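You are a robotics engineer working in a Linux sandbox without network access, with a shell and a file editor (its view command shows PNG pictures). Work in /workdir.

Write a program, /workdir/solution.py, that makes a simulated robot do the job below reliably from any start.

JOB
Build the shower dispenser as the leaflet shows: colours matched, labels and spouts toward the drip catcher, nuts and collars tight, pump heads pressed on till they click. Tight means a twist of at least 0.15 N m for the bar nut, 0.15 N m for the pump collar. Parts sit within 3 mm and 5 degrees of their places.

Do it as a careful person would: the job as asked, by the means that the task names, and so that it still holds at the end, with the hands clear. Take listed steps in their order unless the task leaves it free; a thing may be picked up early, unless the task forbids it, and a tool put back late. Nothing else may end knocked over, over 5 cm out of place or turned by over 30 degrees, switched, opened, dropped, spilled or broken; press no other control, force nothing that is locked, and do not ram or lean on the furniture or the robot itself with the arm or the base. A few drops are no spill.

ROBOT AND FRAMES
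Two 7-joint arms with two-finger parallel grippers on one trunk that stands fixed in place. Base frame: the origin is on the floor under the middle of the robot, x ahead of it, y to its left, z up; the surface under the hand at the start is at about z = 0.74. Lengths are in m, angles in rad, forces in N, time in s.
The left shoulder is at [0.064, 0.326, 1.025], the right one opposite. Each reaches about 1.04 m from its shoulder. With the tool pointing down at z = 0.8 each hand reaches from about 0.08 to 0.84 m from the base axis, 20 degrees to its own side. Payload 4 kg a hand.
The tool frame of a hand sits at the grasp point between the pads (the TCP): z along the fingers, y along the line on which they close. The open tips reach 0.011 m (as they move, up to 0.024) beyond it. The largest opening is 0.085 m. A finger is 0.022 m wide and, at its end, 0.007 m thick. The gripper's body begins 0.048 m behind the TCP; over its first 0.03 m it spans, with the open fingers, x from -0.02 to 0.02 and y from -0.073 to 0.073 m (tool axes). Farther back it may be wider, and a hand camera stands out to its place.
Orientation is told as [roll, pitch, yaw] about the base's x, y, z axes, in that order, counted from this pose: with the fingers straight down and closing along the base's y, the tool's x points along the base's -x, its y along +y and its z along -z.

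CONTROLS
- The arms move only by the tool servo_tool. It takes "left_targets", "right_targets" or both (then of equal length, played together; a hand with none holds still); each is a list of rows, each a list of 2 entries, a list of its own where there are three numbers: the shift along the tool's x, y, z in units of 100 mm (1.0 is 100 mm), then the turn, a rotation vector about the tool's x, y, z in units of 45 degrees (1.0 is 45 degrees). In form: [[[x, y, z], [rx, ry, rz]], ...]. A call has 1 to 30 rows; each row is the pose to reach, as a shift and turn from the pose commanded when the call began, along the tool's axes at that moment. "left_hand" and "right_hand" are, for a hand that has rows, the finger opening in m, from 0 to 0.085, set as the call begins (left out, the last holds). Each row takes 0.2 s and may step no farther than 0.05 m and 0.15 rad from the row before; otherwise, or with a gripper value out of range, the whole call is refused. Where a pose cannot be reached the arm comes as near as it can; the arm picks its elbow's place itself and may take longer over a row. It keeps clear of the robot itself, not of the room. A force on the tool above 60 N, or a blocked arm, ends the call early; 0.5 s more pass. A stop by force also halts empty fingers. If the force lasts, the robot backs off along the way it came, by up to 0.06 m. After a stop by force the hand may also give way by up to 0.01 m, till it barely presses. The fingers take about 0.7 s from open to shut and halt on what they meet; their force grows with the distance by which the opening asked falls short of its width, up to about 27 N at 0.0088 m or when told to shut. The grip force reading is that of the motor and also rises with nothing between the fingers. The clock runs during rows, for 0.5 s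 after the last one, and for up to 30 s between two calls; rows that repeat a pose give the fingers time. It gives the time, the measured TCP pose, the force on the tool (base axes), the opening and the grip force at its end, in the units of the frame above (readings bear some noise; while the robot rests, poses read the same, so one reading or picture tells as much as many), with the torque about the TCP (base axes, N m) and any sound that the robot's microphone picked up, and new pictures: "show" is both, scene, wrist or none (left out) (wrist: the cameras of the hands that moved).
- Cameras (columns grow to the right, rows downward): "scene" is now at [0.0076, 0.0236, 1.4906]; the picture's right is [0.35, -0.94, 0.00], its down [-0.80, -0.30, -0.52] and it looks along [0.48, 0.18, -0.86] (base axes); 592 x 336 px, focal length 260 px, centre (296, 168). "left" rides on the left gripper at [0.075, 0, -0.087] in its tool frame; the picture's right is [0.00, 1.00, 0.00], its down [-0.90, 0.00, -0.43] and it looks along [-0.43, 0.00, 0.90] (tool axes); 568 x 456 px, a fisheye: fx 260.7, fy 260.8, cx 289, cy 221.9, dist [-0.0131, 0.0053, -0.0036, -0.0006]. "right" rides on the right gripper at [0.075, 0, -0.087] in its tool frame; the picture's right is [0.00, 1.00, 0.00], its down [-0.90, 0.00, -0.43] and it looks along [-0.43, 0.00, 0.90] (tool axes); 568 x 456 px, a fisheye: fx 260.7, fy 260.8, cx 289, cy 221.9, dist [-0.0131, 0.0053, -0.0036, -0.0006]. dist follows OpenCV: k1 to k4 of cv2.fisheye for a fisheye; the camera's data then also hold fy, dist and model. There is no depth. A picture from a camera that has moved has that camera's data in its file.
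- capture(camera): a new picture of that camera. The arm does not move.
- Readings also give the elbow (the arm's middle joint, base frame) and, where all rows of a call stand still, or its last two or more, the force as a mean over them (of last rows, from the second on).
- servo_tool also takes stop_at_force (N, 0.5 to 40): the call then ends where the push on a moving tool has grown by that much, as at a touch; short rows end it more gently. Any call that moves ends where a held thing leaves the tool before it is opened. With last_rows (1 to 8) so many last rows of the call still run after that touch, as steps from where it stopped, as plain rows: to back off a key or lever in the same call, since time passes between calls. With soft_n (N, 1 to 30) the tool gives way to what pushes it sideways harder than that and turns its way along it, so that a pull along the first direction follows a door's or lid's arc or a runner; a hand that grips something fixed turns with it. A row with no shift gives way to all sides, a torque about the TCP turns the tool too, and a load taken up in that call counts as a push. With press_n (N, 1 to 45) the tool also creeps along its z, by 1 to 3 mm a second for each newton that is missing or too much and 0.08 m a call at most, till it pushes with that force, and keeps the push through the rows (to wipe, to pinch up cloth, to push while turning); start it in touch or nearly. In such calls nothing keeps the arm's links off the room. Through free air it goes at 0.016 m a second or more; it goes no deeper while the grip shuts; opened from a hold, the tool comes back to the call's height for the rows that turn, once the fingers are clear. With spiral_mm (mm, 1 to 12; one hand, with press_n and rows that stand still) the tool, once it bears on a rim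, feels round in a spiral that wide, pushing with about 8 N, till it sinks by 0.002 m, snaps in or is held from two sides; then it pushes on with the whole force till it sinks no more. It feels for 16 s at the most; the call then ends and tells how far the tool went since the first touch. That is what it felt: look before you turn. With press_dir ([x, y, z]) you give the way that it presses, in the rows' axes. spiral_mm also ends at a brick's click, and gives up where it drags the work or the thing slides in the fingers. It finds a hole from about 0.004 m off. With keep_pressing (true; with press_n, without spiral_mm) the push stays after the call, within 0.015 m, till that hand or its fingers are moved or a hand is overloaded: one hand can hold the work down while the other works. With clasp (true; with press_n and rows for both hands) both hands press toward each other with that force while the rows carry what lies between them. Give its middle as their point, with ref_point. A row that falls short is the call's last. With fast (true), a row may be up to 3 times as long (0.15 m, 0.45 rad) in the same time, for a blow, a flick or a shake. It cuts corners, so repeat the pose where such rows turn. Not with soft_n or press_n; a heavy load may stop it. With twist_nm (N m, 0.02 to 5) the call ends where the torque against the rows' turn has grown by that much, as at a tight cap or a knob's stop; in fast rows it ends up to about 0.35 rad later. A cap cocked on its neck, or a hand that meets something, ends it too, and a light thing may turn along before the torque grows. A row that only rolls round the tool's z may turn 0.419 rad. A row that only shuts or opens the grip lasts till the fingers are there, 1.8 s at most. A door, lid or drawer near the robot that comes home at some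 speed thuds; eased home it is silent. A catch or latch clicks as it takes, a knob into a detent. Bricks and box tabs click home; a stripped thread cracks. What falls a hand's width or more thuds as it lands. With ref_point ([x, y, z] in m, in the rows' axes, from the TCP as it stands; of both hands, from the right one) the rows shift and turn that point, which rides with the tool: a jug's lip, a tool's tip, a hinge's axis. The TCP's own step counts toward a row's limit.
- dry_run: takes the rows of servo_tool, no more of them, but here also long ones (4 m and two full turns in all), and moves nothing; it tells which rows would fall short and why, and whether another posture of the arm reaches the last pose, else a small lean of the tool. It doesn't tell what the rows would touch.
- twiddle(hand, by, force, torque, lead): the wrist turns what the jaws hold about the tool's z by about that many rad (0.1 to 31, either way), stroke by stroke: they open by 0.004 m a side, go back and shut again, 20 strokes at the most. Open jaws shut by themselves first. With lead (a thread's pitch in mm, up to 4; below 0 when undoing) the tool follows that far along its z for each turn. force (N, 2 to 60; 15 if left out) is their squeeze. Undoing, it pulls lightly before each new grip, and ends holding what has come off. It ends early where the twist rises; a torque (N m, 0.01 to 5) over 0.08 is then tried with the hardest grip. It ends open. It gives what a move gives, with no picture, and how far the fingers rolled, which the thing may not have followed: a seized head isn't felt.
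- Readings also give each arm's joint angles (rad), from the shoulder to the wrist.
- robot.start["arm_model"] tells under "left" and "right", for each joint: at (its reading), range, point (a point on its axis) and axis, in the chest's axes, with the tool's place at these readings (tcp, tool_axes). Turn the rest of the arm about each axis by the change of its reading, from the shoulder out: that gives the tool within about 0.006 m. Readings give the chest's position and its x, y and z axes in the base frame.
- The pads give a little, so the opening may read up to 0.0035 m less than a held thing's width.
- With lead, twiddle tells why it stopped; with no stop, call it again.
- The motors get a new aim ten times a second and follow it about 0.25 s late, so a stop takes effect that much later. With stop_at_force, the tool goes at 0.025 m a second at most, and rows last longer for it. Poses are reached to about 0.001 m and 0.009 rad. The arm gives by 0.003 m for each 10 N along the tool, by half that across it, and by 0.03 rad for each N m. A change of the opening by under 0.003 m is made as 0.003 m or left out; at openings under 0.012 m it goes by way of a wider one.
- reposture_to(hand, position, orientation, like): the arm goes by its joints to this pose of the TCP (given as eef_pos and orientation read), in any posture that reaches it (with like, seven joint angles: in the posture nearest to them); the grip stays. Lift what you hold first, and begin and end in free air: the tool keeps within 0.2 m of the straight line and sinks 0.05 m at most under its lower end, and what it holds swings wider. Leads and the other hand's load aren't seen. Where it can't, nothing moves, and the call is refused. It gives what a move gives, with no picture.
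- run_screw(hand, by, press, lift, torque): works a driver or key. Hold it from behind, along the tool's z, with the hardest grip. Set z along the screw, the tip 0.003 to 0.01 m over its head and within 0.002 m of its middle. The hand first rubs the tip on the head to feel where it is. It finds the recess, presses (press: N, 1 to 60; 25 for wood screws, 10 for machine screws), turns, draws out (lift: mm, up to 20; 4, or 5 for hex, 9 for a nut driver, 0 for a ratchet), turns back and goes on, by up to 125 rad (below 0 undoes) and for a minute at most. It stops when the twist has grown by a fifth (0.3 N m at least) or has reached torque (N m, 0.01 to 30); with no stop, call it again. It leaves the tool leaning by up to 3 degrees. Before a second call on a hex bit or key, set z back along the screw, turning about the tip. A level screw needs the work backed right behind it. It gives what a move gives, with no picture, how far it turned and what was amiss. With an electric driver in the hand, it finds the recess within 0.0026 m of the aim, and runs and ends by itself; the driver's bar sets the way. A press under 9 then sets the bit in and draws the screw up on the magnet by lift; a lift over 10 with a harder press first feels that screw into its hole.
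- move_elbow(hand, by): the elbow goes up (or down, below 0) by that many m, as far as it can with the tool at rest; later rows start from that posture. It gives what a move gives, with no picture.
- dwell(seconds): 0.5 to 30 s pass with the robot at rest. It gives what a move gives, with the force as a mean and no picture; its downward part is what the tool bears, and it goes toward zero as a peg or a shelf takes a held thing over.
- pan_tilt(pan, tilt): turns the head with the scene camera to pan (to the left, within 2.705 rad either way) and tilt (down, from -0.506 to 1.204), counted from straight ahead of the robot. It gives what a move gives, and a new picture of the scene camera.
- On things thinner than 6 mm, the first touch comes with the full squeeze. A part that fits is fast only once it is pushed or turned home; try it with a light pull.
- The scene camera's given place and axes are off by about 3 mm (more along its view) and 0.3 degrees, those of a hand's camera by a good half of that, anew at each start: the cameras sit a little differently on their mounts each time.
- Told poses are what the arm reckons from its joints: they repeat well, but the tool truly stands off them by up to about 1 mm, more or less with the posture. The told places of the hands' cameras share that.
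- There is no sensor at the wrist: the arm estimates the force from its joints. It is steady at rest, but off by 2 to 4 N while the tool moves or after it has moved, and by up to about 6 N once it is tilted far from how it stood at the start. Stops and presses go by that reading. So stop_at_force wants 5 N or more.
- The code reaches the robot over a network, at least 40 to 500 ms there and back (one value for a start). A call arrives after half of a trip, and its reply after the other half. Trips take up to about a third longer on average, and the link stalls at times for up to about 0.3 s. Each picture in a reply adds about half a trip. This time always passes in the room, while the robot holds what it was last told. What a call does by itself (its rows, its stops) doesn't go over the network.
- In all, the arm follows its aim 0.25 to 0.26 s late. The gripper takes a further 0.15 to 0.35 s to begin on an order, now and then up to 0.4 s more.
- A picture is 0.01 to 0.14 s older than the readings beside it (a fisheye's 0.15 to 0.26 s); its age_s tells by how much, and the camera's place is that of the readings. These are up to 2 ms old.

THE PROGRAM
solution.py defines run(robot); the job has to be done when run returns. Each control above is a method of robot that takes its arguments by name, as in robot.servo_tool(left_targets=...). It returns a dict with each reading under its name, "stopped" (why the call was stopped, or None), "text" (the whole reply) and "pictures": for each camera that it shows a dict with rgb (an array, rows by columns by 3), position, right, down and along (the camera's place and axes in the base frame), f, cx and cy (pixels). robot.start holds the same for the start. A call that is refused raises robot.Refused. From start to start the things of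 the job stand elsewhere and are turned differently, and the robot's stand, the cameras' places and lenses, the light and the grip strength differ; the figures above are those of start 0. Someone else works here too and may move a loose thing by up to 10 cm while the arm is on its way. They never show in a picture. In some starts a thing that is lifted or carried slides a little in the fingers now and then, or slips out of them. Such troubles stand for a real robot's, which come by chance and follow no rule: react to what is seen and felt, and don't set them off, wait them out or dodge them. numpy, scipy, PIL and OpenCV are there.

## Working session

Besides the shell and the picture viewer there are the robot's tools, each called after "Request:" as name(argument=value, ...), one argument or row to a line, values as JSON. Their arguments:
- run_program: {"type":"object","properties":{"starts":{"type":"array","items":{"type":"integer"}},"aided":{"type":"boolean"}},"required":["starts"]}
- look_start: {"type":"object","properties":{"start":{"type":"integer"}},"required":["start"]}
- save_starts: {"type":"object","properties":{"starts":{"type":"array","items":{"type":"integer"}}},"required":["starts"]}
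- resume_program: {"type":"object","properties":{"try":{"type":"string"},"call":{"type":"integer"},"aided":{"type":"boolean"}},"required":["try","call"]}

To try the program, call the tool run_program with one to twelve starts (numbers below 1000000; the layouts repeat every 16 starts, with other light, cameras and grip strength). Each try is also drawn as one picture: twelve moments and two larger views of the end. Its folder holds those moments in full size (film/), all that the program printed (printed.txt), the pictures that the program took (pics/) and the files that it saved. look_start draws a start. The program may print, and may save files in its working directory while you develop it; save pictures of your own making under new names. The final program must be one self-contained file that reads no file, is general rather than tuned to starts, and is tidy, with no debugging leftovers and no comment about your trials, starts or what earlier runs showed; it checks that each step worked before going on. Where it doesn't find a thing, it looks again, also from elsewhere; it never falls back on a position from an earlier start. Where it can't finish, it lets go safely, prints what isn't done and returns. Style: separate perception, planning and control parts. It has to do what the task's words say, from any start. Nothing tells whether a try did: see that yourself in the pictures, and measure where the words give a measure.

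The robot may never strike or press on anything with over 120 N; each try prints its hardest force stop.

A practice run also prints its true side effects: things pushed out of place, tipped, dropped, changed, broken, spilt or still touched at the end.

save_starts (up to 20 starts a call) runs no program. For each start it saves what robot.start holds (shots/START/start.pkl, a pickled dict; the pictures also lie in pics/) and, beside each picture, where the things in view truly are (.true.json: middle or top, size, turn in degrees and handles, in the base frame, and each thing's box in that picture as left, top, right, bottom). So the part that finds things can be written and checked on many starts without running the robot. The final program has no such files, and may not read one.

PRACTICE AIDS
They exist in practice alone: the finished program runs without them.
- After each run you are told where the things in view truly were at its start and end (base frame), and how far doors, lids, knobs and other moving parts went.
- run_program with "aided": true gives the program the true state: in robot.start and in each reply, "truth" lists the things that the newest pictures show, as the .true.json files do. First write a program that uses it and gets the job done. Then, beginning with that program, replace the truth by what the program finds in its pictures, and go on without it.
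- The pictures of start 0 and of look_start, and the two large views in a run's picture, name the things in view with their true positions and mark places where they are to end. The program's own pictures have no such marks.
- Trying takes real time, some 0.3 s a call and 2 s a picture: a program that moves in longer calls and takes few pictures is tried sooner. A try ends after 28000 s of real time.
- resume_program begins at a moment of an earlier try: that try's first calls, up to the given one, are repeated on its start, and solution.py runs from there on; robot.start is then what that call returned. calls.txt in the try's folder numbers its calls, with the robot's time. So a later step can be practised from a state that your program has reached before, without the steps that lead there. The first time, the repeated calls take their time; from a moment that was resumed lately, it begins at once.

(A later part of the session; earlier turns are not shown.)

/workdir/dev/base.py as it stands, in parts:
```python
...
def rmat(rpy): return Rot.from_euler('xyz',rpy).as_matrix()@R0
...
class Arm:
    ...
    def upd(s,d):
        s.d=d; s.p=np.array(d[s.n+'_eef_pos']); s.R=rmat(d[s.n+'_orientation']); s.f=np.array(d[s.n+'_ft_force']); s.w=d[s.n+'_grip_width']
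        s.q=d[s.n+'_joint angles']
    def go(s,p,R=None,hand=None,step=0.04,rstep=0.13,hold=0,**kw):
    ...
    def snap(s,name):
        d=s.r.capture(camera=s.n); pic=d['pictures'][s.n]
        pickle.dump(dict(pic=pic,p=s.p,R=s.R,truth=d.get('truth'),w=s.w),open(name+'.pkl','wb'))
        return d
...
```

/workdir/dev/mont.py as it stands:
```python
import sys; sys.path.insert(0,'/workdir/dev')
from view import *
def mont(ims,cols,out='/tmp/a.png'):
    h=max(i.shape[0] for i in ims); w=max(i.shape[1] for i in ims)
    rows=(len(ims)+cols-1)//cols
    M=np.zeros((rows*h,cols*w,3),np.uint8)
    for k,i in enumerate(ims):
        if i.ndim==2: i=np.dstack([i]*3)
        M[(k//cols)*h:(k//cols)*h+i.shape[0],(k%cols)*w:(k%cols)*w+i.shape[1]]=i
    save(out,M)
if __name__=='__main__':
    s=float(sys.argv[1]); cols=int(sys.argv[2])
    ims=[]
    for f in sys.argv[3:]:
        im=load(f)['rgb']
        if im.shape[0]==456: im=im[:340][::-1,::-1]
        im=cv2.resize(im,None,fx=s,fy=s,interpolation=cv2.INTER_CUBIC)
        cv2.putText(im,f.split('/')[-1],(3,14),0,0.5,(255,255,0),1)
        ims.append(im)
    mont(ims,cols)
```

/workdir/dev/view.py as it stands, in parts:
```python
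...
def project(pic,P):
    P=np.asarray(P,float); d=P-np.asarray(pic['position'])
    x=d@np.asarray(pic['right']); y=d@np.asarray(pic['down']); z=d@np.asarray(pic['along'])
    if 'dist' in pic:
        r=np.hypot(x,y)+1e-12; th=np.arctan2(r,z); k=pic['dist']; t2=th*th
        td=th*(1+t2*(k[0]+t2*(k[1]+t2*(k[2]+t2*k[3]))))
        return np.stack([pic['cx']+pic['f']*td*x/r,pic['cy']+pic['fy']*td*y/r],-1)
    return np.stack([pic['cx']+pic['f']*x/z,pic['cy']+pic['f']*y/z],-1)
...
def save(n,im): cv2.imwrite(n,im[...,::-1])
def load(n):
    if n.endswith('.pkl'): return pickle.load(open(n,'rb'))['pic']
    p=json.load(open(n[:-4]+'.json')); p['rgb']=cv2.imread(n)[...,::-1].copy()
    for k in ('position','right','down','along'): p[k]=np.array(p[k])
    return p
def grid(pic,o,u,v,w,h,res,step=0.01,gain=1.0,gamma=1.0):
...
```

View /tmp/b.png

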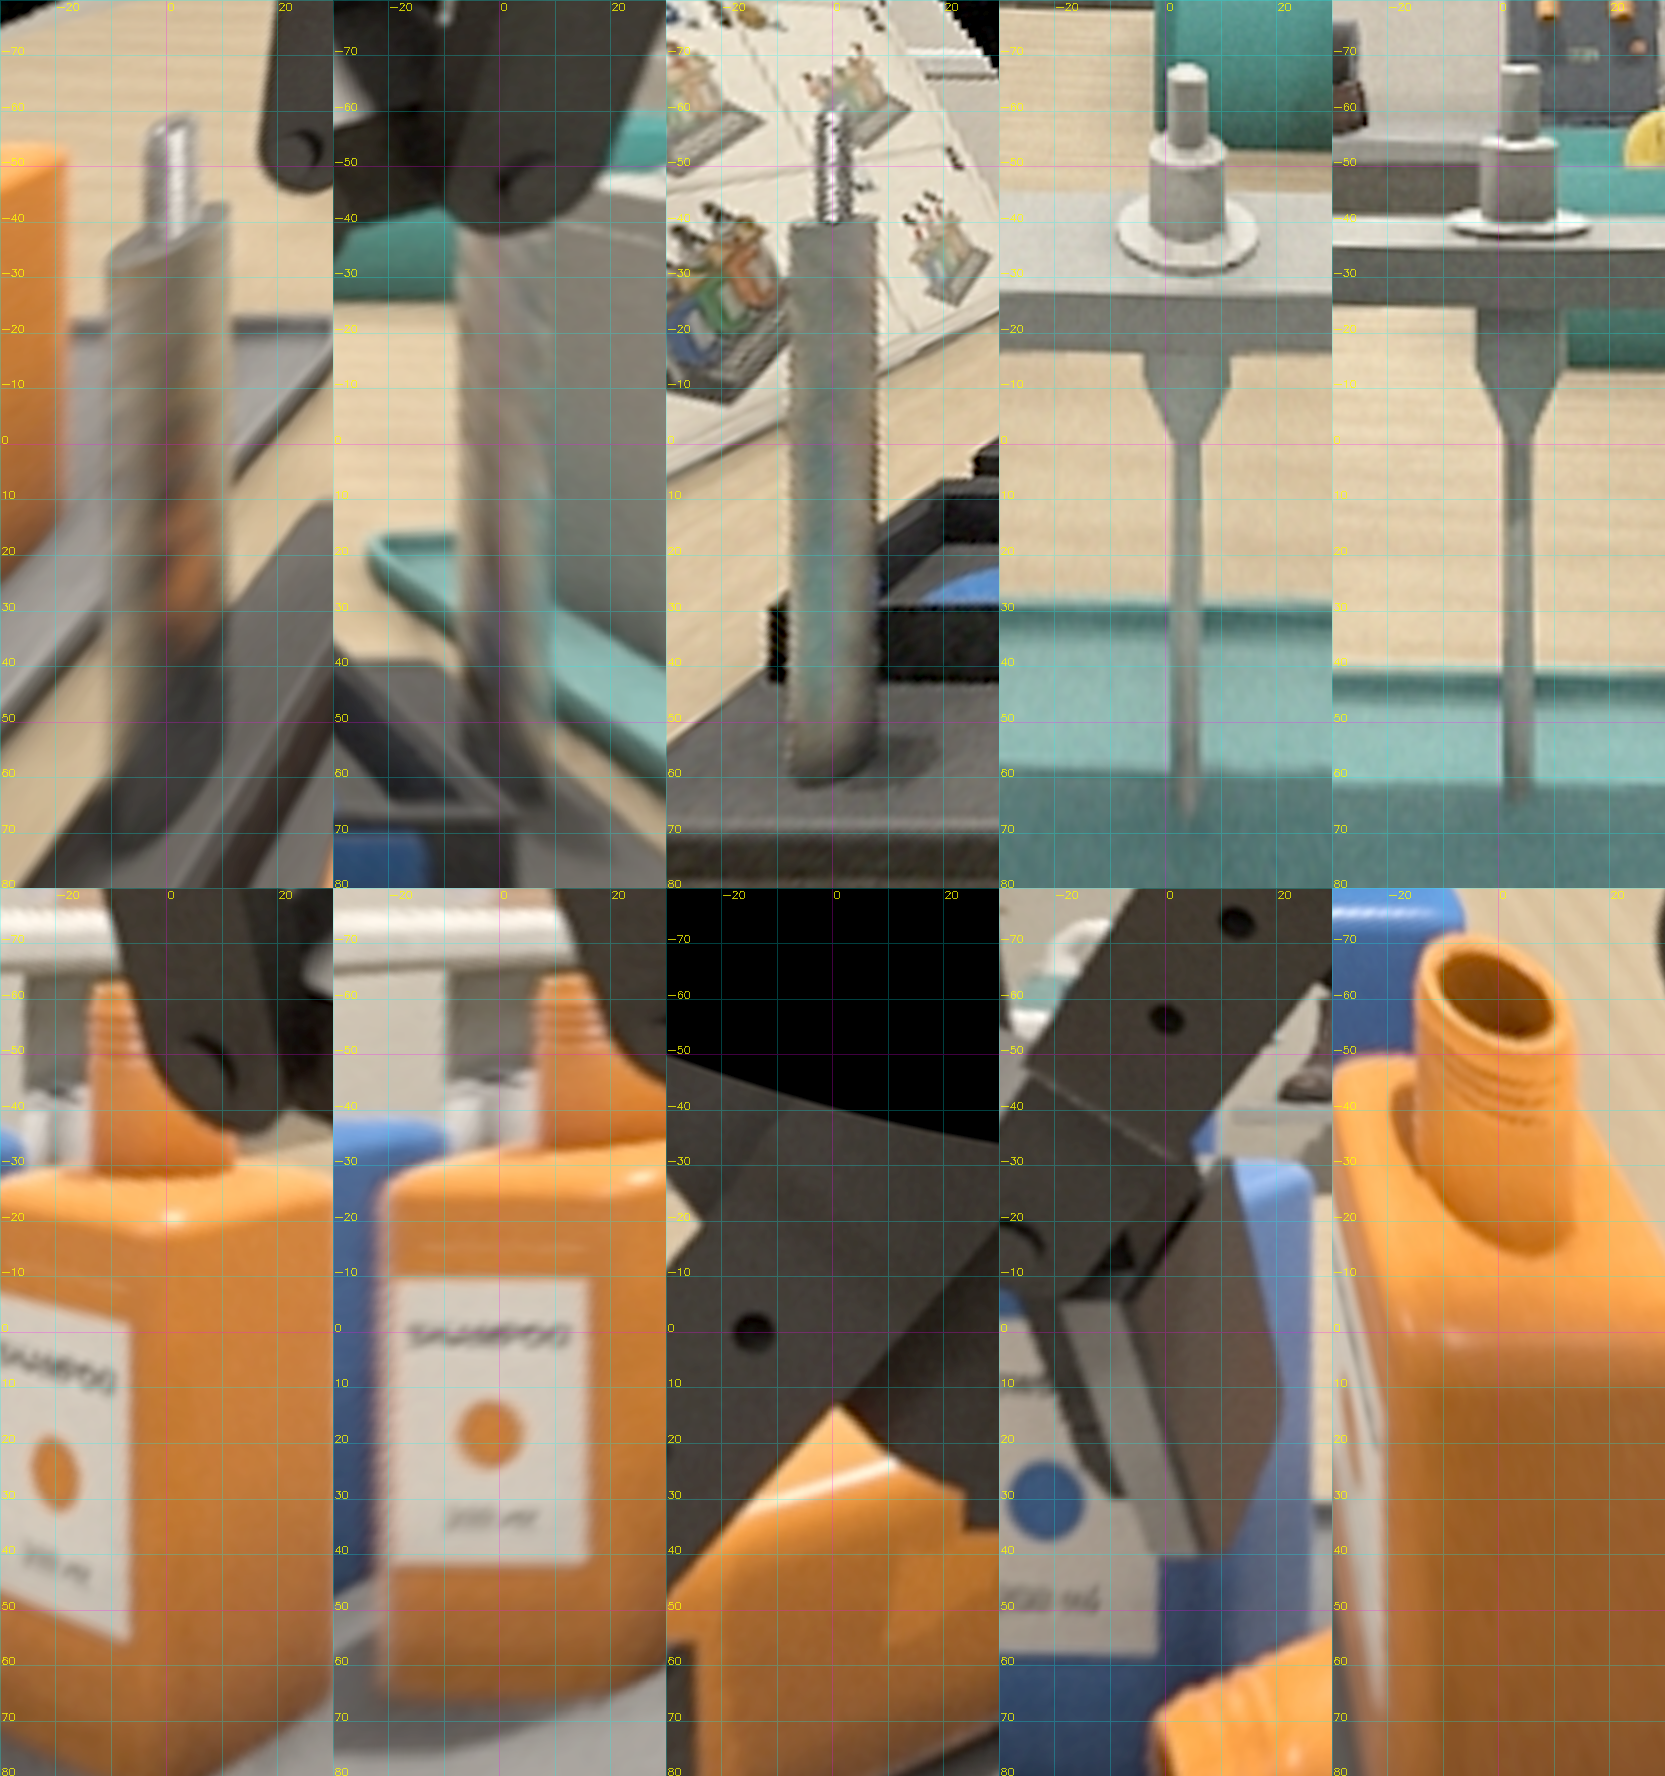

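View /tmp/a.png

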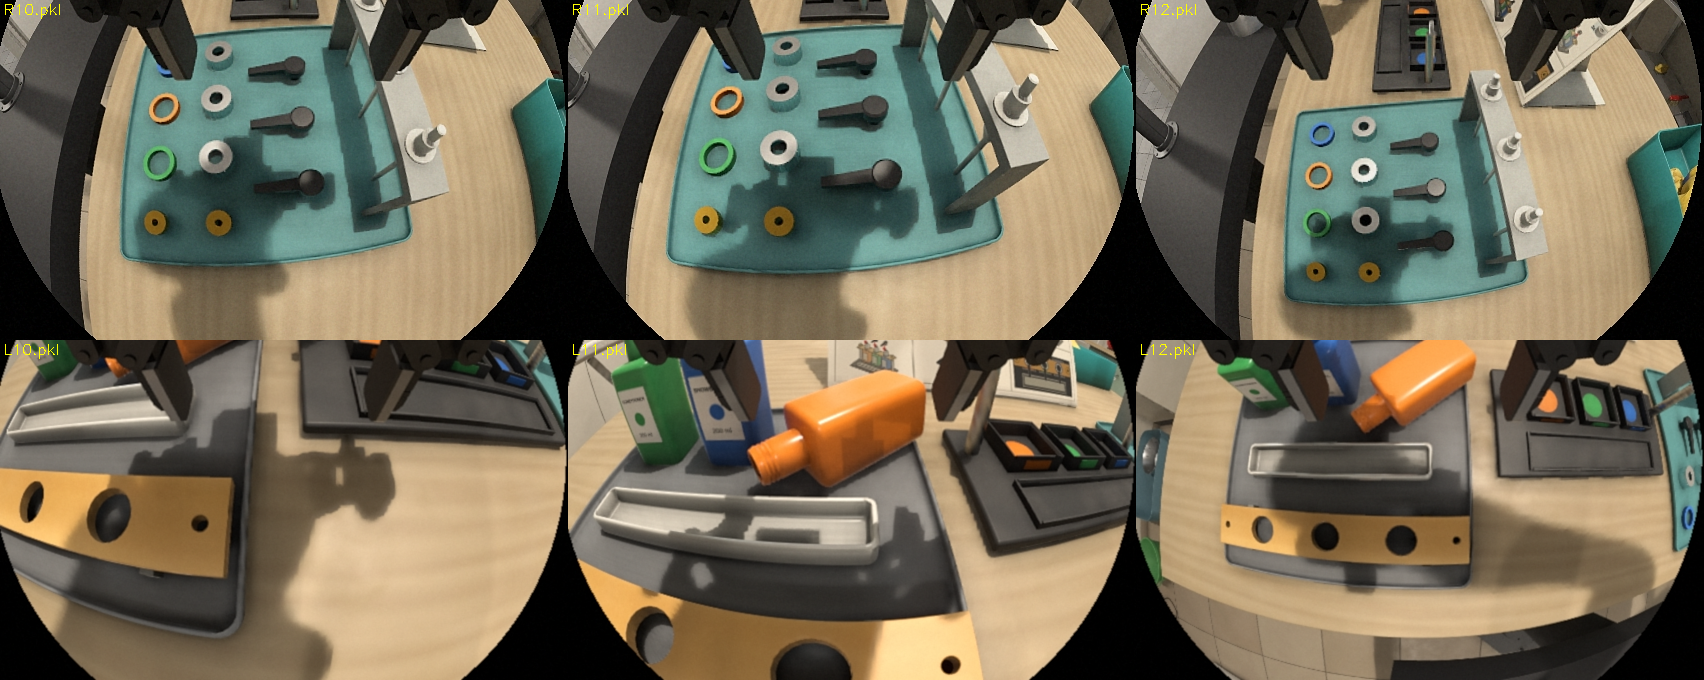

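```bash
cd /workdir; cat dev/base.py > solution.py; cat >> solution.py <<'E'
import time
def run(robot):
    t0=time.time()
    L=Arm(robot,'left'); Rr=Arm(robot,'right')
    Rr.go([0.3,-0.5,1.1])
    k=0
    def err(): return np.round((L.p-L.cp)*1000,1), np.round(Rot.from_matrix(L.R@L.cR.T).as_rotvec()*1000,1)
    for p,yaws in [((0.46,0.215,0.95),(0.3,1.8,3.3,4.8)),((0.46,0.215,0.88),(4.8,3.3,1.8,0.3))]:
        for y in yaws:
            L.go(p,rmat([0,0,y]),hold=1); print(k,err(),L.q); L.snap(f'c{k}'); k+=1
    L.go((0.46,0.215,0.95),rmat([0,0,0]))
    for p,yaws in [((0.39,-0.06,0.92),(0.0,1.4,2.8,4.2)),((0.37,-0.06,0.82),(4.2,2.8,1.4,0.0))]:
        for y in yaws:
            L.go(p,rmat([0,0,y]),hold=1); print(k,err(),L.q); L.snap(f'c{k}'); k+=1
    print('time',time.time()-t0)
    L.go((0.37,-0.06,0.92)); L.go((0.32,0.2,0.92)); L.go((0.32,0.2,0.80)); print(err())
    for d in [(0.3,0,0),(0.3,0,0),(0.3,0,0),(-0.3,0,0),(-0.3,0,0),(-0.3,0,0),(0,0.3,0),(0,0.3,0),(0,-0.3,0),(0,-0.3,0),(0,0,0),(0,0,0)]:
        L.go(L.cp+np.array(d)/1000); print(d,L.p,err(),L.f)
    for w in (0.085,0.06,0.045,0.03,0.015,0.0):
        L.go((0.32,0.2,0.775),hand=w,hold=3); f0=L.f
        d=L.go((0.32,0.2,0.745),step=0.005,stop_at_force=6); print(w,L.w,'tip',L.p[2]-0.74,L.f-f0, d['t'])
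        if w==0.06: print(d['text'])
        L.go((0.32,0.2,0.775)); print(err())
    L.go((0.32,0.2,0.80),hold=2); L.snap('closed')
    print(robot.dry_run(left_targets=[[[0,0,-1],[0,0,0]],[[-1,-3,-1],[0,0,0]],[[-3,-5,-1],[0,0,0]]]))
    print('time',time.time()-t0)
E
```

```text
(no output)
```

Request:
run_program(
  starts=[4],
)

```text
start 4: the program ran to its end; ended at 96 s after 70 calls; force stops 0; side effects: none; picture: runs/005_start4/film.png
truly, at the start (base frame, m): dispenser stand middle [0.461, 0.215, 0.804], turned -91.0 degrees; drip catcher middle [0.415, 0.52, 0.753], turned -90.0 degrees; locking bar middle [0.34, 0.52, 0.76], turned -90.0 degrees; shampoo flask middle [0.505, 0.435, 0.808], turned -90.0 degrees; marker ring middle [0.328, -0.062, 0.748], turned -87.0 degrees; pump core middle [0.544, -0.011, 0.812], turned -87.0 degrees; conditioner flask middle [0.505, 0.605, 0.808], turned -90.0 degrees; marker ring middle [0.332, -0.127, 0.748], turned -87.0 degrees; pump core middle [0.548, -0.081, 0.812], turned -87.0 degrees; shower gel flask middle [0.505, 0.52, 0.808], turned -90.0 degrees; marker ring middle [0.325, 0.003, 0.748], turned -87.0 degrees; pump core middle [0.551, -0.151, 0.812], turned -87.0 degrees; bar nut middle [0.335, -0.19, 0.75], turned -87.0 degrees; bar nut middle [0.4, -0.187, 0.75], turned -87.0 degrees; pump collar middle [0.39, 0.006, 0.753], turned -87.0 degrees; pump head middle [0.459, -0.023, 0.755], turned -87.0 degrees
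truly, at the end (base frame, m): dispenser stand middle [0.461, 0.215, 0.804], turned -91.0 degrees; drip catcher middle [0.415, 0.52, 0.753], turned -90.0 degrees; locking bar middle [0.34, 0.52, 0.76], turned -90.0 degrees; shampoo flask middle [0.505, 0.435, 0.808], turned -90.0 degrees; marker ring middle [0.328, -0.062, 0.748], turned -87.0 degrees; pump core middle [0.544, -0.011, 0.812], turned -87.0 degrees; conditioner flask middle [0.505, 0.605, 0.808], turned -90.0 degrees; marker ring middle [0.332, -0.127, 0.748], turned -87.0 degrees; pump core middle [0.548, -0.081, 0.812], turned -87.0 degrees; shower gel flask middle [0.505, 0.52, 0.808], turned -90.0 degrees; marker ring middle [0.325, 0.003, 0.748], turned -87.0 degrees; pump core middle [0.551, -0.151, 0.812], turned -87.0 degrees; bar nut middle [0.335, -0.19, 0.75], turned -87.0 degrees; bar nut middle [0.4, -0.187, 0.75], turned -87.0 degrees; pump collar middle [0.39, 0.006, 0.753], turned -87.0 degrees; pump head middle [0.459, -0.023, 0.755], turned -87.0 degrees
 0.2005, 0.7587]
left_orientation: [0.002, -0.002, 0.002]
left_ft_force: [-2.0, -0.1, 2.2]
left_torque: [-0.05, -0.28, 0.22]
left_grip_width: 0.0603
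left_gripper_force: 0.3
left_joint angles: [0.037, 0.672, -0.574, 2.354, 1.073, 0.398, 1.597]
left_elbow: [0.319, 0.3271, 1.3561]
right_eef_pos: [0.3005, -0.4999, 1.1004]
right_orientation: [0.0, -0.002, -0.002]
right_ft_force: [-0.3, 1.0, 0.9]
right_torque: [-0.21, 0.04, 0.07]
right_grip_width: 0.0851
right_gripper_force: 0.1
right_joint angles: [-1.848, 0.545, -1.911, 1.702, 0.513, 1.63, 3.06]
right_elbow: [-0.0122, -0.5312, 1.3881]
left joints allow a turn about the tool's z of: [1.745, -6.283]
chest position: [0.0, 0.0001, 1.0247]
chest axes: [[1.0, 0.0, 0.0], [0.0, 1.0, 0.0], [0.0, 0.0, 1.0]]
head pan, tilt: [0.412, 0.956]
stopped in row 6 (left hand): the force on the tool changed by as much as was asked; the commanded pose now lies on the row's line, as far along as the tool got
(array([-0.2,  0.3,  0. ]), array([ 0., -2., -2.]))
STOP stopped in row 5 (left hand): the force on the tool changed by as much as was asked; the commanded pose now lies on the row's line, as far along as the tool got
0.045 0.0451 tip 0.021499999999999964 [-1.1  0.6  2.5] 81.0
(array([-0.5, -0.4, -0.1]), array([ 0., -2., -0.]))
STOP stopped in row 5 (left hand): the force on the tool changed by as much as was asked; the commanded pose now lies on the row's line, as far along as the tool got
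0.03 0.03 tip 0.023399999999999976 [-1.3 -0.1  4.4] 85.2
(array([ 0.2, -0.1,  0.2]), array([-0., -2., -2.]))
STOP stopped in row 4 (left hand): the force on the tool changed by as much as was asked; the commanded pose now lies on the row's line, as far along as the tool got
0.015 0.0152 tip 0.02410000000000001 [ 0.9 -0.6  4.3] 89.4
(array([ 0. , -0.2,  0.1]), array([-0., -3., -2.]))
STOP stopped in row 4 (left hand): the force on the tool changed by as much as was asked; the commanded pose now lies on the row's line, as far along as the tool got
0.0 0.0 tip 0.02400000000000002 [ 1.8 -0.7  3.8] 93.8
(array([0.9, 0.9, 0. ]), array([ 0., -2.,  0.]))
{'stopped': None, 'text': 'left hand would fall short: row 3 (row 3: joint 4 at its end (1 is at the shoulder); short by 0.131 m and 0.0 rad; no clear posture reaches the last pose from here)', 'left hand would fall short': 'row 3 (row 3: joint 4 at its end (1 is at the shoulder); short by 0.131 m and 0.0 rad; no clear posture reaches the last pose from here)', 'pictures': {}}
time 47.20302700996399
```

```bash
cd /workdir; cat runs/005_start4/printed.txt
```

```text
0 (array([-0.4, -0.1,  0. ]), array([-3.1,  3.2, -1. ])) [-0.042, 0.393, -0.436, 1.738, 0.183, 1.052, 2.386]
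1 (array([ 0. , -0.2, -0.1]), array([-5.5,  1.8, -4. ])) [0.185, 0.36, -0.119, 1.749, 0.042, 1.037, 1.028]
2 (array([-0.2,  0. , -0.4]), array([-3.6,  3.5, -1.8])) [0.414, 0.354, 0.19, 1.756, -0.082, 1.04, -0.353]
3 (array([ 0.1,  0.1, -0.2]), array([ 2.3, -3.8,  1.2])) [0.684, 0.377, 0.553, 1.77, -0.222, 1.054, -1.712]
4 (array([-0.2,  0.5, -0.4]), array([ 2.3, -3.8,  1.2])) [0.641, 0.482, 0.508, 1.878, -0.3, 0.855, -1.642]
5 (array([-0.2, -0.1, -0.3]), array([2.6, 2.5, 2.2])) [0.356, 0.456, 0.106, 1.861, -0.061, 0.829, -0.38]
6 (array([-0.2,  0.1,  0.1]), array([ 0.9, -3.9, -3. ])) [0.068, 0.476, -0.293, 1.855, 0.183, 0.834, 0.89]
7 (array([-0.2, -1.1,  0.2]), array([ 5. , -2.6, -1. ])) [-0.182, 0.557, -0.675, 1.843, 0.443, 0.897, 2.14]
8 (array([-0.5, -0.9, -0.4]), array([-2.,  2.,  2.])) [0.45, 0.707, -0.737, 1.449, 0.49, 1.175, 1.883]
9 (array([ 0.1, -0.3, -0.1]), array([0., 0., 1.])) [0.637, 0.623, -0.384, 1.456, 0.248, 1.11, 0.674]
10 (array([ 0.6, -0.4,  0. ]), array([-3.1,  3.2, -2. ])) [0.841, 0.588, -0.037, 1.466, 0.019, 1.089, -0.536]
11 (array([ 0.6, -0.2, -0.3]), array([ 0.9, -0.5,  4.2])) [1.058, 0.595, 0.314, 1.475, -0.194, 1.105, -1.768]
12 (array([-0.4, -0.6, -0.2]), array([2.7, 0.8, 1.2])) [1.072, 0.709, 0.276, 1.639, -0.241, 0.829, -1.754]
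13 (array([ 0.6, -0.5,  0.1]), array([2.9, 2.2, 3. ])) [0.831, 0.707, -0.103, 1.625, 0.091, 0.817, -0.634]
14 (array([ 0.1, -0.6, -0.5]), array([ 1.5, -3.3, -0. ])) [0.613, 0.761, -0.469, 1.621, 0.429, 0.86, 0.487]
15 (array([ 0. , -0.5, -0.3]), array([3., 2., 2.])) [0.431, 0.874, -0.815, 1.607, 0.73, 0.993, 1.653]
time 30.544543027877808
(array([-0.8, -0.3, -0.3]), array([ 1.,  2., -0.]))
(0.3, 0, 0) [0.3204 0.2    0.7997] (array([ 0.1,  0. , -0.3]), array([ 2., -2.,  0.])) [-2.4 -0.1 -0.7]
(0.3, 0, 0) [0.3203 0.1999 0.7996] (array([-0.3, -0.1, -0.4]), array([2., 0., 0.])) [-2.5  0.  -0.9]
(0.3, 0, 0) [0.3203 0.1999 0.7997] (array([-0.6, -0.1, -0.3]), array([2., 0., 0.])) [-2.6  0.  -0.7]
(-0.3, 0, 0) [0.3203 0.1999 0.7997] (array([-0.3, -0.1, -0.3]), array([2., 0., 0.])) [-2.4  0.  -0.6]
(-0.3, 0, 0) [0.3203 0.1999 0.7997] (array([-0. , -0.1, -0.3]), array([2., 0., 0.])) [-2.6 -0.1 -0.8]
(-0.3, 0, 0) [0.3203 0.1999 0.7997] (array([ 0.3, -0.1, -0.3]), array([2., 0., 0.])) [-2.4  0.  -0.6]
(0, 0.3, 0) [0.3203 0.1999 0.7997] (array([ 0.3, -0.4, -0.3]), array([2., 0., 0.])) [-2.6 -0.1 -0.6]
(0, 0.3, 0) [0.3203 0.1999 0.7997] (array([ 0.3, -0.7, -0.3]), array([2., 0., 0.])) [-2.5 -0.1 -0.7]
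(0, -0.3, 0) [0.3203 0.1999 0.7997] (array([ 0.3, -0.4, -0.3]), array([2., 0., 0.])) [-2.6  0.  -0.7]
(0, -0.3, 0) [0.3203 0.1999 0.7997] (array([ 0.3, -0.1, -0.3]), array([2., 0., 0.])) [-2.6  0.  -0.7]
(0, 0, 0) [0.3203 0.1999 0.7997] (array([ 0.3, -0.1, -0.3]), array([2., 0., 0.])) [-2.5  0.  -0.6]
(0, 0, 0) [0.3203 0.1999 0.7997] (array([ 0.3, -0.1, -0.3]), array([2., 0., 0.])) [-2.8 -0.2 -0.8]
STOP stopped in row 7 (left hand): the force on the tool changed by as much as was asked; the commanded pose now lies on the row's line, as far along as the tool got
0.085 0.0851 tip 0.010800000000000032 [ 0.   0.5 -0.8] 72.0
(array([-0.2,  0.4,  0.5]), array([ 2., -4.,  0.]))
STOP stopped in row 6 (left hand): the force on the tool changed by as much as was asked; the commanded pose now lies on the row's line, as far along as the tool got
0.06 0.0603 tip 0.01870000000000005 [1.3 0.7 4.8] 76.6
t: 76.6
left_eef_pos: [0.32, 0.2005, 0.7587]
left_orientation: [0.002, -0.002, 0.002]
left_ft_force: [-2.0, -0.1, 2.2]
left_torque: [-0.05, -0.28, 0.22]
left_grip_width: 0.0603
left_gripper_force: 0.3
left_joint angles: [0.037, 0.672, -0.574, 2.354, 1.073, 0.398, 1.597]
left_elbow: [0.319, 0.3271, 1.3561]
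right_eef_pos: [0.3005, -0.4999, 1.1004]
right_orientation: [0.0, -0.002, -0.002]
right_ft_force: [-0.3, 1.0, 0.9]
right_torque: [-0.21, 0.04, 0.07]
right_grip_width: 0.0851
right_gripper_force: 0.1
right_joint angles: [-1.848, 0.545, -1.911, 1.702, 0.513, 1.63, 3.06]
right_elbow: [-0.0122, -0.5312, 1.3881]
left joints allow a turn about the tool's z of: [1.745, -6.283]
chest position: [0.0, 0.0001, 1.0247]
chest axes: [[1.0, 0.0, 0.0], [0.0, 1.0, 0.0], [0.0, 0.0, 1.0]]
head pan, tilt: [0.412, 0.956]
stopped in row 6 (left hand): the force on the tool changed by as much as was asked; the commanded pose now lies on the row's line, as far along as the tool got
(array([-0.2,  0.3,  0. ]), array([ 0., -2., -2.]))
STOP stopped in row 5 (left hand): the force on the tool changed by as much as was asked; the commanded pose now lies on the row's line, as far along as the tool got
0.045 0.0451 tip 0.021499999999999964 [-1.1  0.6  2.5] 81.0
(array([-0.5, -0.4, -0.1]), array([ 0., -2., -0.]))
STOP stopped in row 5 (left hand): the force on the tool changed by as much as was asked; the commanded pose now lies on the row's line, as far along as the tool got
0.03 0.03 tip 0.023399999999999976 [-1.3 -0.1  4.4] 85.2
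(array([ 0.2, -0.1,  0.2]), array([-0., -2., -2.]))
STOP stopped in row 4 (left hand): the force on the tool changed by as much as was asked; the commanded pose now lies on the row's line, as far along as the tool got
0.015 0.0152 tip 0.02410000000000001 [ 0.9 -0.6  4.3] 89.4
(array([ 0. , -0.2,  0.1]), array([-0., -3., -2.]))
STOP stopped in row 4 (left hand): the force on the tool changed by as much as was asked; the commanded pose now lies on the row's line, as far along as the tool got
0.0 0.0 tip 0.02400000000000002 [ 1.8 -0.7  3.8] 93.8
(array([0.9, 0.9, 0. ]), array([ 0., -2.,  0.]))
{'stopped': None, 'text': 'left hand would fall short: row 3 (row 3: joint 4 at its end (1 is at the shoulder); short by 0.131 m and 0.0 rad; no clear posture reaches the last pose from here)', 'left hand would fall short': 'row 3 (row 3: joint 4 at its end (1 is at the shoulder); short by 0.131 m and 0.0 rad; no clear posture reaches the last pose from here)', 'pictures': {}}
time 47.20302700996399
```

```bash
cd /workdir; cat > dev/cal0.py <<'E'
import sys; sys.path.insert(0,'/workdir/dev')
from mont import *
from scipy.optimize import least_squares
from scipy.spatial.transform import Rotation as Rot
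from scipy.ndimage import gaussian_filter1d
def fitc(pic,c,r,span):
    c=np.array(c,float); img=pic['rgb'].astype(np.float32)
    for sp in (span,span/2,0.001):
        a=np.linspace(0,2*np.pi,72,endpoint=False); n=np.stack([np.cos(a),np.sin(a),0*a],1)
        t=np.linspace(-sp-.001,sp+.001,81)
        P=c+n[:,None]*(r+t)[None,:,None]; uv=project(pic,P).astype(np.float32)
        s=cv2.remap(img,uv[...,0],uv[...,1],cv2.INTER_CUBIC)
        g=gaussian_filter1d(s,0.0003/(t[1]-t[0]),axis=1,order=1); g=np.linalg.norm(g,axis=2)
        g[:,np.abs(t)>sp]=0; k=g.argmax(1); i=np.arange(len(a))
        y0,y1,y2=g[i,k-1],g[i,k],g[i,k+1]; d=t[k]+(t[1]-t[0])*np.clip(.5*(y0-y2)/(y0-2*y1+y2-1e-9),-.5,.5)
        A=np.c_[n[:,:2],np.ones(len(a))]; w=np.ones(len(a))
        for sc in (sp,sp/2,sp/4,.0003,.0002,.0002):
            x=np.linalg.lstsq(A*w[:,None],d*w,rcond=None)[0]; e=d-A@x; w=1/(1+(e/sc)**2)
        c[:2]+=x[:2]; r+=x[2]
    return c,r,np.mean(np.abs(e)<0.00025)
def ax(d):
    a=np.radians(d); return np.array([np.cos(a),np.sin(a),0]),np.array([-np.sin(a),np.cos(a),0])
u,v=ax(-91); o=np.array([.461,.215,.75])+v*.027
F=[(o+u*.073*k,.0165) for k in (-1,0,1)]
F+=[((.328,-.062,.752),.018),((.332,-.127,.752),.018),((.325,.003,.752),.018),((.39,.006,.762),.016),((.393,-.059,.762),.016),((.397,-.124,.762),.016),((.335,-.19,.757),.0115),((.4,-.187,.757),.0115)]
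pics=[load(f'runs/005_start4/c{k}.pkl') for k in range(16)]+[load(f'runs/004_start4/L{k}.pkl') for k in range(4)]
obs=[]
for i,p in enumerate(pics):
    for j,(c,r) in enumerate(F):
        uv=project(p,c)
        if not(20<uv[1]<245 and np.hypot(uv[0]-289,uv[1]-222)<250 or (225<uv[0]<355 and 20<uv[1]<340)): continue
        c2,r2,q=fitc(p,c,r,.004)
        if q>0.7 and abs(r2-r)<0.001: obs.append((i,j,project(p,c2))); print(i,j,np.round((c2-c)*1000,2)[:2],round(r2*1000,2),round(q,2),end=' | ')
print()
M=np.array([[0,1,0],[-.9015,0,-.4327],[-.4327,0,.9015]]).T
def corr(p,x,dx):
    C=np.stack([p['right'],p['down'],p['along']],1); T=C@M.T; tcp=p['position']-T@[.075,0,-.087]
    Rw=Rot.from_rotvec(dx[3:]).as_matrix(); T=Rw@T; tcp=tcp+dx[:3]
    C=T@Rot.from_rotvec(x[3:]).as_matrix()@M
    q=dict(p); q['position']=tcp+T@(np.array([.075,0,-.087])+x[:3]); q['right'],q['down'],q['along']=C.T; return q
for name,sel,sp,sr in [('all rigid',range(20),1e-6,1e-6),('all',range(20),.0003,.0005),('stand',range(8),.0003,.0005),('tray',range(8,16),.0003,.0005),('stand4',range(4),.0003,.0005),('stand4b',range(4,8),.0003,.0005),('tray4',range(8,12),.0003,.0005),('tray4b',range(12,16),.0003,.0005)]:
    O=[o for o in obs if o[0] in sel]
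    def res(x):
        m=x[:6]*1e-3; f=x[6:6+3*len(F)].reshape(-1,3)*1e-3; d=x[6+3*len(F):].reshape(-1,6)
        Q={i:corr(pics[i],m,d[i]*[sp,sp,sp,sr,sr,sr]) for i in sel}
        r=[(project(Q[i],F[j][0]+f[j])-uv)/0.15 for i,j,uv in O]
        return np.r_[np.ravel(r),d.ravel(),m[:3]/.002,m[3:]/.004,(f/[.01,.01,.0005]).ravel()]
    s=least_squares(res,np.zeros(6+3*len(F)+6*20),loss='soft_l1')
    print(name,np.round(s.x[:6],2),'px rms',np.sqrt(np.mean(s.fun[:2*len(O)]**2))*.15)
    if name=='all':
        print(np.round(s.x[6:6+3*len(F)].reshape(-1,3),2).T); print(np.round(s.x[6+3*len(F):].reshape(-1,6)*[sp,sp,sp,sr,sr,sr]*1000,2).T)
E
python3 dev/cal0.py
```

```text
0 2 [-0.67 -1.51] 16.16 0.75 | 1 2 [ 0.28 -1.48] 16.15 0.78 | 2 1 [ 0.59 -0.82] 16.16 0.82 | 3 0 [-0.33 -0.82] 16.25 0.76 | 4 0 [-0.16 -1.03] 16.28 0.99 | 4 1 [-0.07 -0.88] 16.26 0.89 | 5 0 [ 0.44 -1.08] 16.3 0.88 | 5 1 [ 0.45 -0.9 ] 16.17 0.92 | 5 2 [ 0.76 -0.76] 16.18 0.88 | 6 0 [ 0.01 -1.56] 16.35 0.76 | 6 1 [ 0.07 -1.4 ] 16.18 0.92 | 6 2 [ 0.18 -1.22] 16.21 1.0 | 7 0 [-0.34 -1.55] 16.38 0.75 | 7 1 [-0.27 -1.32] 16.17 0.75 | 7 2 [-0.25 -1.07] 16.15 0.76 | 7 6 [-2.09 -1.  ] 16.61 0.72 | 8 8 [-2.93 -0.82] 16.89 0.82 | 9 9 [-1.72 -1.74] 12.04 0.76 | 9 10 [-1.6  -1.97] 12.19 0.94 | 10 7 [ 0.53 -0.8 ] 16.76 0.76 | 10 8 [-0.45 -0.83] 16.74 0.86 | 11 6 [-0.15  0.71] 16.72 0.79 | 11 7 [-0.22  0.59] 16.56 0.72 | 12 3 [-0.48 -0.1 ] 18.78 0.89 | 12 6 [0.11 0.24] 16.76 0.97 | 12 7 [-0.09  0.02] 16.66 0.88 | 13 6 [ 0.3  -0.92] 16.55 0.86 | 13 7 [ 0.27 -0.99] 16.67 0.93 | 13 8 [-0.76 -1.1 ] 16.63 0.97 | 13 10 [-0.7  -1.06] 12.03 0.81 | 14 4 [-1.98 -1.55] 18.63 0.9 | 14 6 [-0.65 -1.28] 16.62 0.88 | 14 7 [-0.65 -1.37] 16.68 0.88 | 14 8 [-1.72 -1.39] 16.89 0.96 | 14 10 [-1.86 -1.43] 12.05 1.0 | 15 4 [-2.62 -1.18] 18.64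 0.89 | 15 5 [-1.71 -0.57] 18.67 0.97 | 15 7 [-1.65 -0.81] 16.65 0.9 | 15 9 [-2.8  -0.82] 11.99 0.76 | 16 0 [-1.2  -1.68] 16.29 0.75 | 16 1 [-1.11 -1.59] 16.26 0.79 | 17 0 [-1.39 -2.65] 16.3 0.89 | 17 1 [-1.27 -2.4 ] 16.23 0.82 | 18 0 [-0.78 -0.74] 16.42 0.72 | 18 1 [-0.63 -0.55] 16.21 0.83 | 18 2 [-0.59 -0.43] 16.26 0.79 | 18 6 [-2.25 -1.03] 16.62 0.89 | 19 0 [-0.56 -1.26] 16.35 0.88 | 19 1 [-0.53 -1.39] 16.29 0.88 | 19 2 [-0.39 -1.5 ] 16.24 0.83 | 
all rigid [-0.74 -0.57  0.56 -2.09 -1.88 -3.16] px rms 0.14649403472166836
all [-1.18 -0.19  0.83 -0.54  0.04 -2.9 ] px rms 0.03542101984804351
[[-0.57 -0.28  0.08 -0.67 -1.41 -0.76 -0.73 -0.64 -1.49 -1.32 -1.36]
 [-1.87 -1.14 -0.45 -0.84 -0.79 -0.85 -0.69 -0.63 -0.45 -0.28 -0.34]
 [ 0.81  0.77  0.6   0.    0.2  -0.   -0.39 -0.26 -0.23 -0.13 -0.46]]
[[-0.    0.06  0.01 -0.07 -0.15 -0.01  0.13 -0.33  0.22 -0.11 -0.16 -0.04
  -0.15  0.08  0.1   0.08  0.15  0.14  0.01  0.  ]
 [ 0.12 -0.11 -0.08  0.    0.2  -0.05 -0.38 -0.22  0.03  0.26  0.   -0.24
   0.09  0.13 -0.26  0.    0.11  0.37 -0.11  0.07]
 [-0.02  0.    0.   -0.01 -0.06 -0.05  0.01  0.1   0.05 -0.03  0.01  0.01
  -0.02  0.03  0.07  0.17 -0.02  0.04 -0.1  -0.34]
 [ 0.07 -0.06 -0.04  0.    0.06 -0.01 -0.08 -0.16  0.    0.1  -0.   -0.09
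   0.03  0.01 -0.09 -0.01  0.04  0.08 -0.05  0.03]
 [ 0.   -0.03 -0.    0.04  0.05  0.01 -0.04  0.12 -0.08  0.05  0.06  0.02
   0.02 -0.01 -0.04 -0.02 -0.06 -0.05 -0.02  0.01]
 [ 0.01  0.   -0.01  0.01  0.01 -0.04  0.01  0.09  0.03 -0.04 -0.03 -0.01
   0.12 -0.17  0.09 -0.   -0.02 -0.   -0.03 -0.02]]
stand [-0.21  0.01  0.49 -0.49 -1.65 -0.07] px rms 0.029176085012324653
tray [-0.84 -0.12  0.32 -0.98 -1.53 -0.5 ] px rms 0.03903889959461319
stand4 [-0.4   0.27 -0.11 -0.27 -0.5  -0.1 ] px rms 0.001252205151027984
stand4b [-0.35  0.12 -0.03  0.24 -0.   -0.1 ] px rms 0.02455258862685326
tray4 [-0.93  0.14 -0.22 -0.18 -0.89 -0.11] px rms 0.00304430298884999
tray4b [-0.68 -0.03 -0.36 -0.05  0.04 -0.1 ] px rms 0.037644203912256466
```

```bash
cd /workdir; python3 -c "
import sys; sys.path.insert(0,'dev')
from mont import *
def ax(d):
    a=np.radians(d); return np.array([np.cos(a),np.sin(a),0]),np.array([np.sin(a),-np.cos(a),0])
u,v=ax(-90)
a=grid(load('runs/004_start4/L9.pkl'),[0.34,0.52,0.7645],u,v,0.30,0.06,0.0002,gamma=0.8)
b=grid(load('runs/004_start4/L7.pkl'),[0.415,0.52,0.7625],u,v,0.30,0.05,0.0002,gamma=0.8)
r=[]
r.append(grid(load('runs/004_start4/L7.pkl'),[0.505,0.435,0.8725],u,v,0.05,0.07,0.000167,gamma=0.8))
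r.append(grid(load('runs/004_start4/R3.pkl'),[0.459,-0.023,0.767],v,-u,0.10,0.07,0.000167,gamma=0.6))
r.append(grid(load('runs/004_start4/R9.pkl'),[0.548,-0.081,0.8495],u,v,0.05,0.07,0.000167,gamma=0.8))
r.append(grid(load('runs/004_start4/R3.pkl'),[0.393,-0.059,0.762],u,v,0.05,0.07,0.000167,gamma=0.8))
r2=[]
r2.append(grid(load('runs/004_start4/R1.pkl'),[0.335,-0.19,0.757],u,v,0.05,0.05,0.000167,gamma=0.8))
r2.append(grid(load('runs/004_start4/R1.pkl'),[0.332,-0.127,0.752],u,v,0.05,0.05,0.000167,gamma=0.8))
r2.append(grid(load('runs/005_start4/c13.pkl'),[0.459,-0.023,0.755],v,[0,0,-1],0.10,0.05,0.000167,gamma=0.6))
r2.append(grid(load('runs/004_start4/R5.pkl'),[0.393,-0.059,0.755],u,[0,0,-1],0.05,0.05,0.000167,gamma=0.8))
r=np.hstack(r); r2=np.hstack(r2)
W=1500
f=lambda i: np.pad(i,((0,0),(0,W-i.shape[1]),(0,0)))
c=load('runs/005_start4/closed.pkl')['rgb']
save('/tmp/a.png',np.vstack([f(a),f(b),f(r),f(r2),f(np.hstack([c,load('runs/005_start4/c13.pkl')['rgb']]))]))
"
```

```text
(no output)
```

View /tmp/a.png

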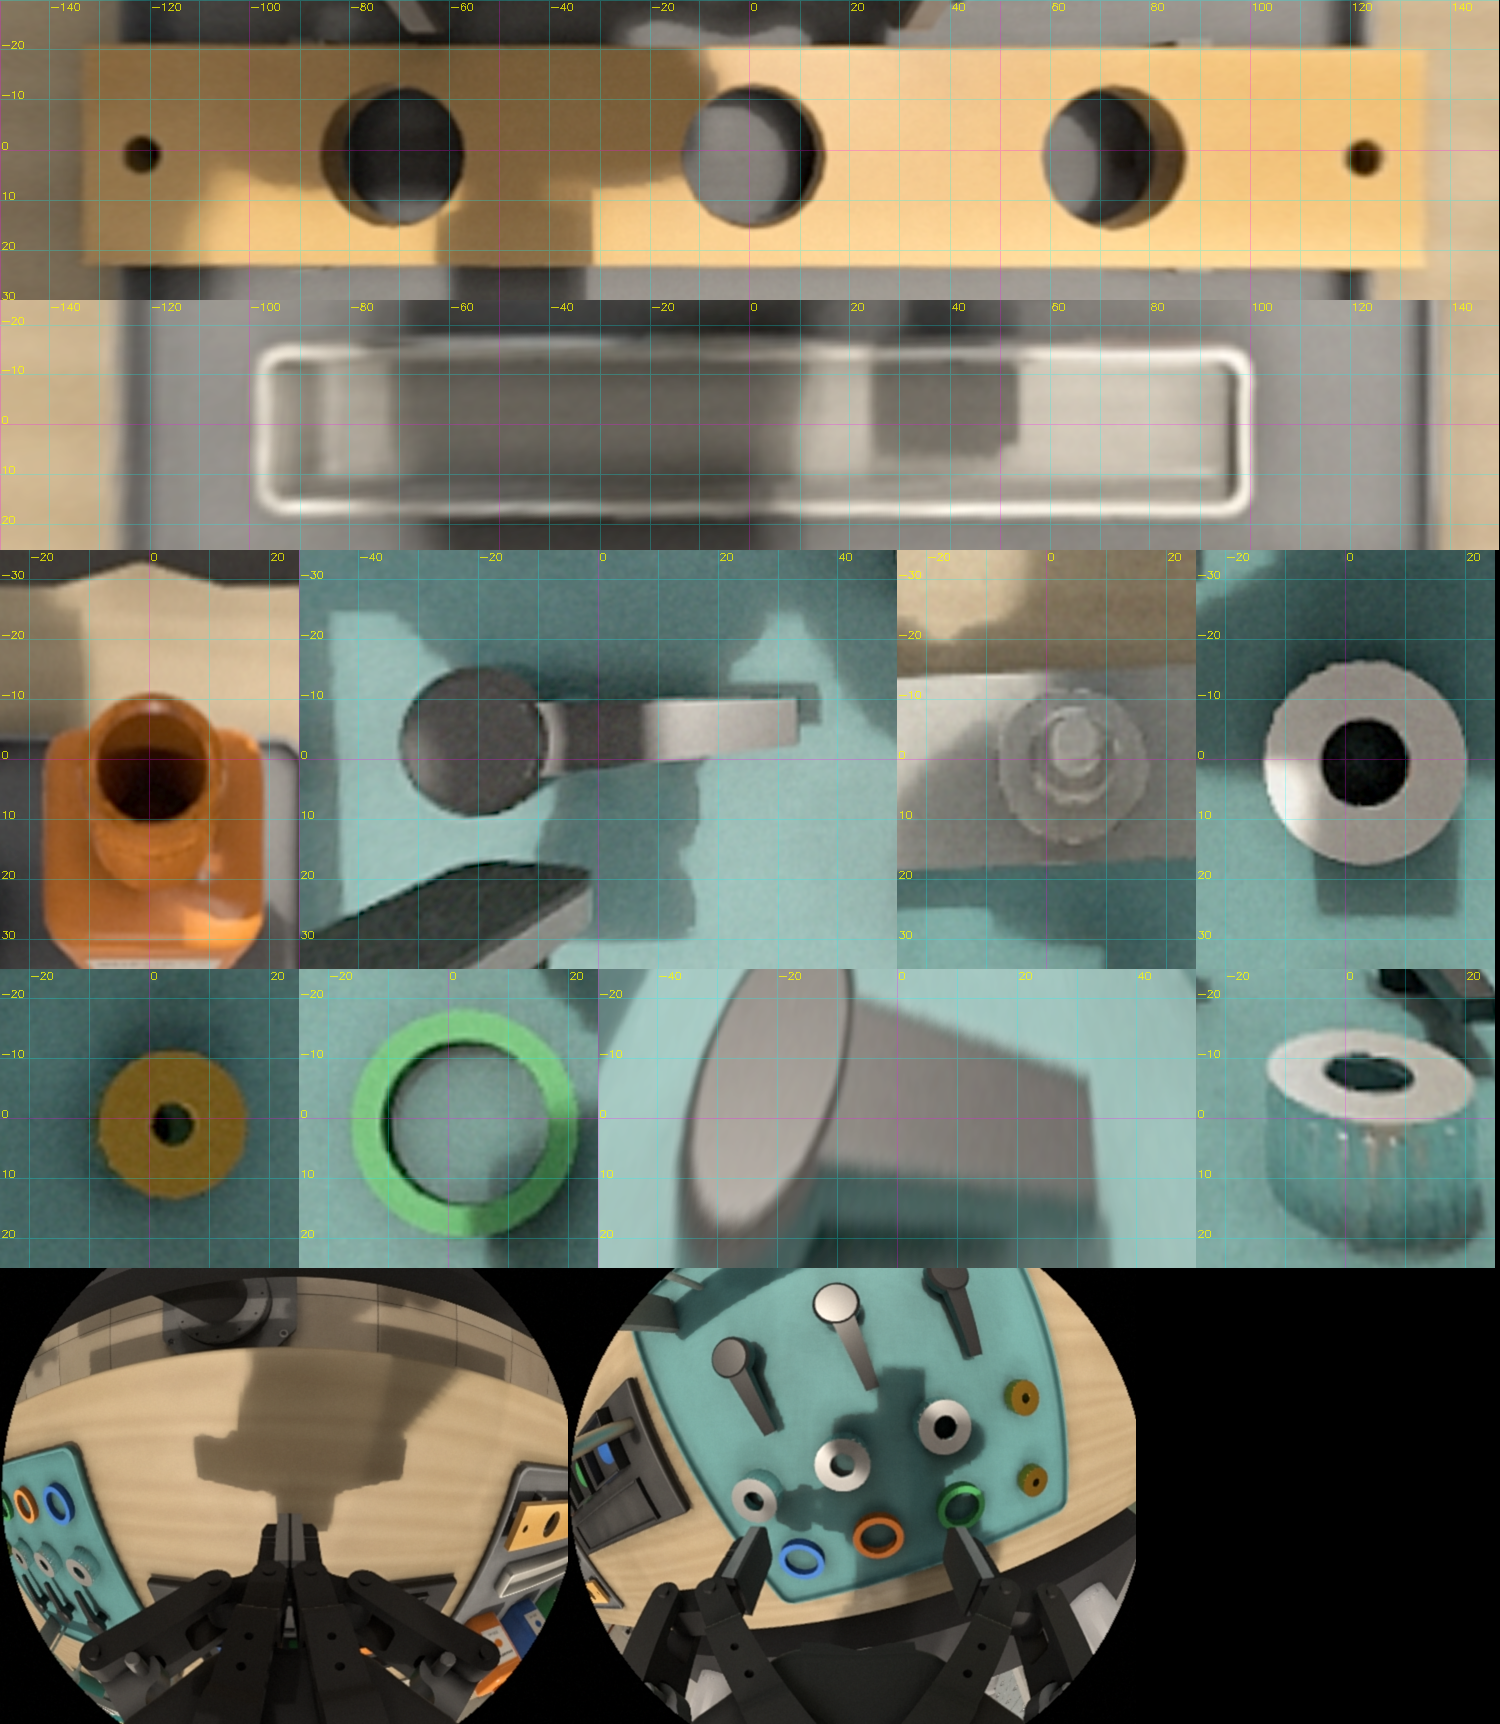

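```bash
cd /workdir; cat dev/base.py > solution.py; cat >> solution.py <<'E'
def run(robot):
    L=Arm(robot,'left'); Rr=Arm(robot,'right')
    Rr.go([0.33,-0.5,1.1])
    try:
        d=robot.reposture_to(hand='left',position=[0.45,0.3,1.1],orientation=[0,0,0],like=[-0.2,0.3,-0.4,1.4,0.15,1.45,2.8]); print(d['text']); L.upd(d); L.cp=np.array([0.45,0.3,1.1]); L.cR=rmat([0,0,0])
    except robot.Refused as e: print('refused',e)
    rng=np.random.default_rng(0)
    def err(p,R): return np.r_[(L.p-p)*1000, Rot.from_matrix(L.R@R.T).as_rotvec()*1000]
    out=[]; y=0
    for k in range(24):
        p=np.array([rng.uniform(.33,.55),rng.uniform(0.05,0.35),0.97]); y=np.clip(y+rng.uniform(-2,2),0.3,5); R=rmat([0,0,y])
        L.go(p,R); p=p-[0,0,0.04]; L.go(p,R); row=[err(p,R)]
        for i in range(3):
            e=err(p,R)/1000; g=1.0 if k%2 else 0.6
            L.go(L.cp-g*e[:3],Rot.from_rotvec(-g*e[3:]).as_matrix()@L.cR); row.append(err(p,R))
        p=p-[0,0,0.008]; L.go(L.cp-[0,0,0.008],step=0.002); row.append(err(p,R))
        p=p-[0,0,0.008]; L.go(L.cp-[0,0,0.008],step=0.002); row.append(err(p,R))
        out.append(row)
        print(k,' '.join(str(np.round(r[:2],1))+str(int(round(r[5]))) for r in row))
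    out=np.array(out)
    for s in (0,1): print(np.round(np.sqrt((out[s::2]**2).mean(0)),2))
E
```

```text
(no output)
```

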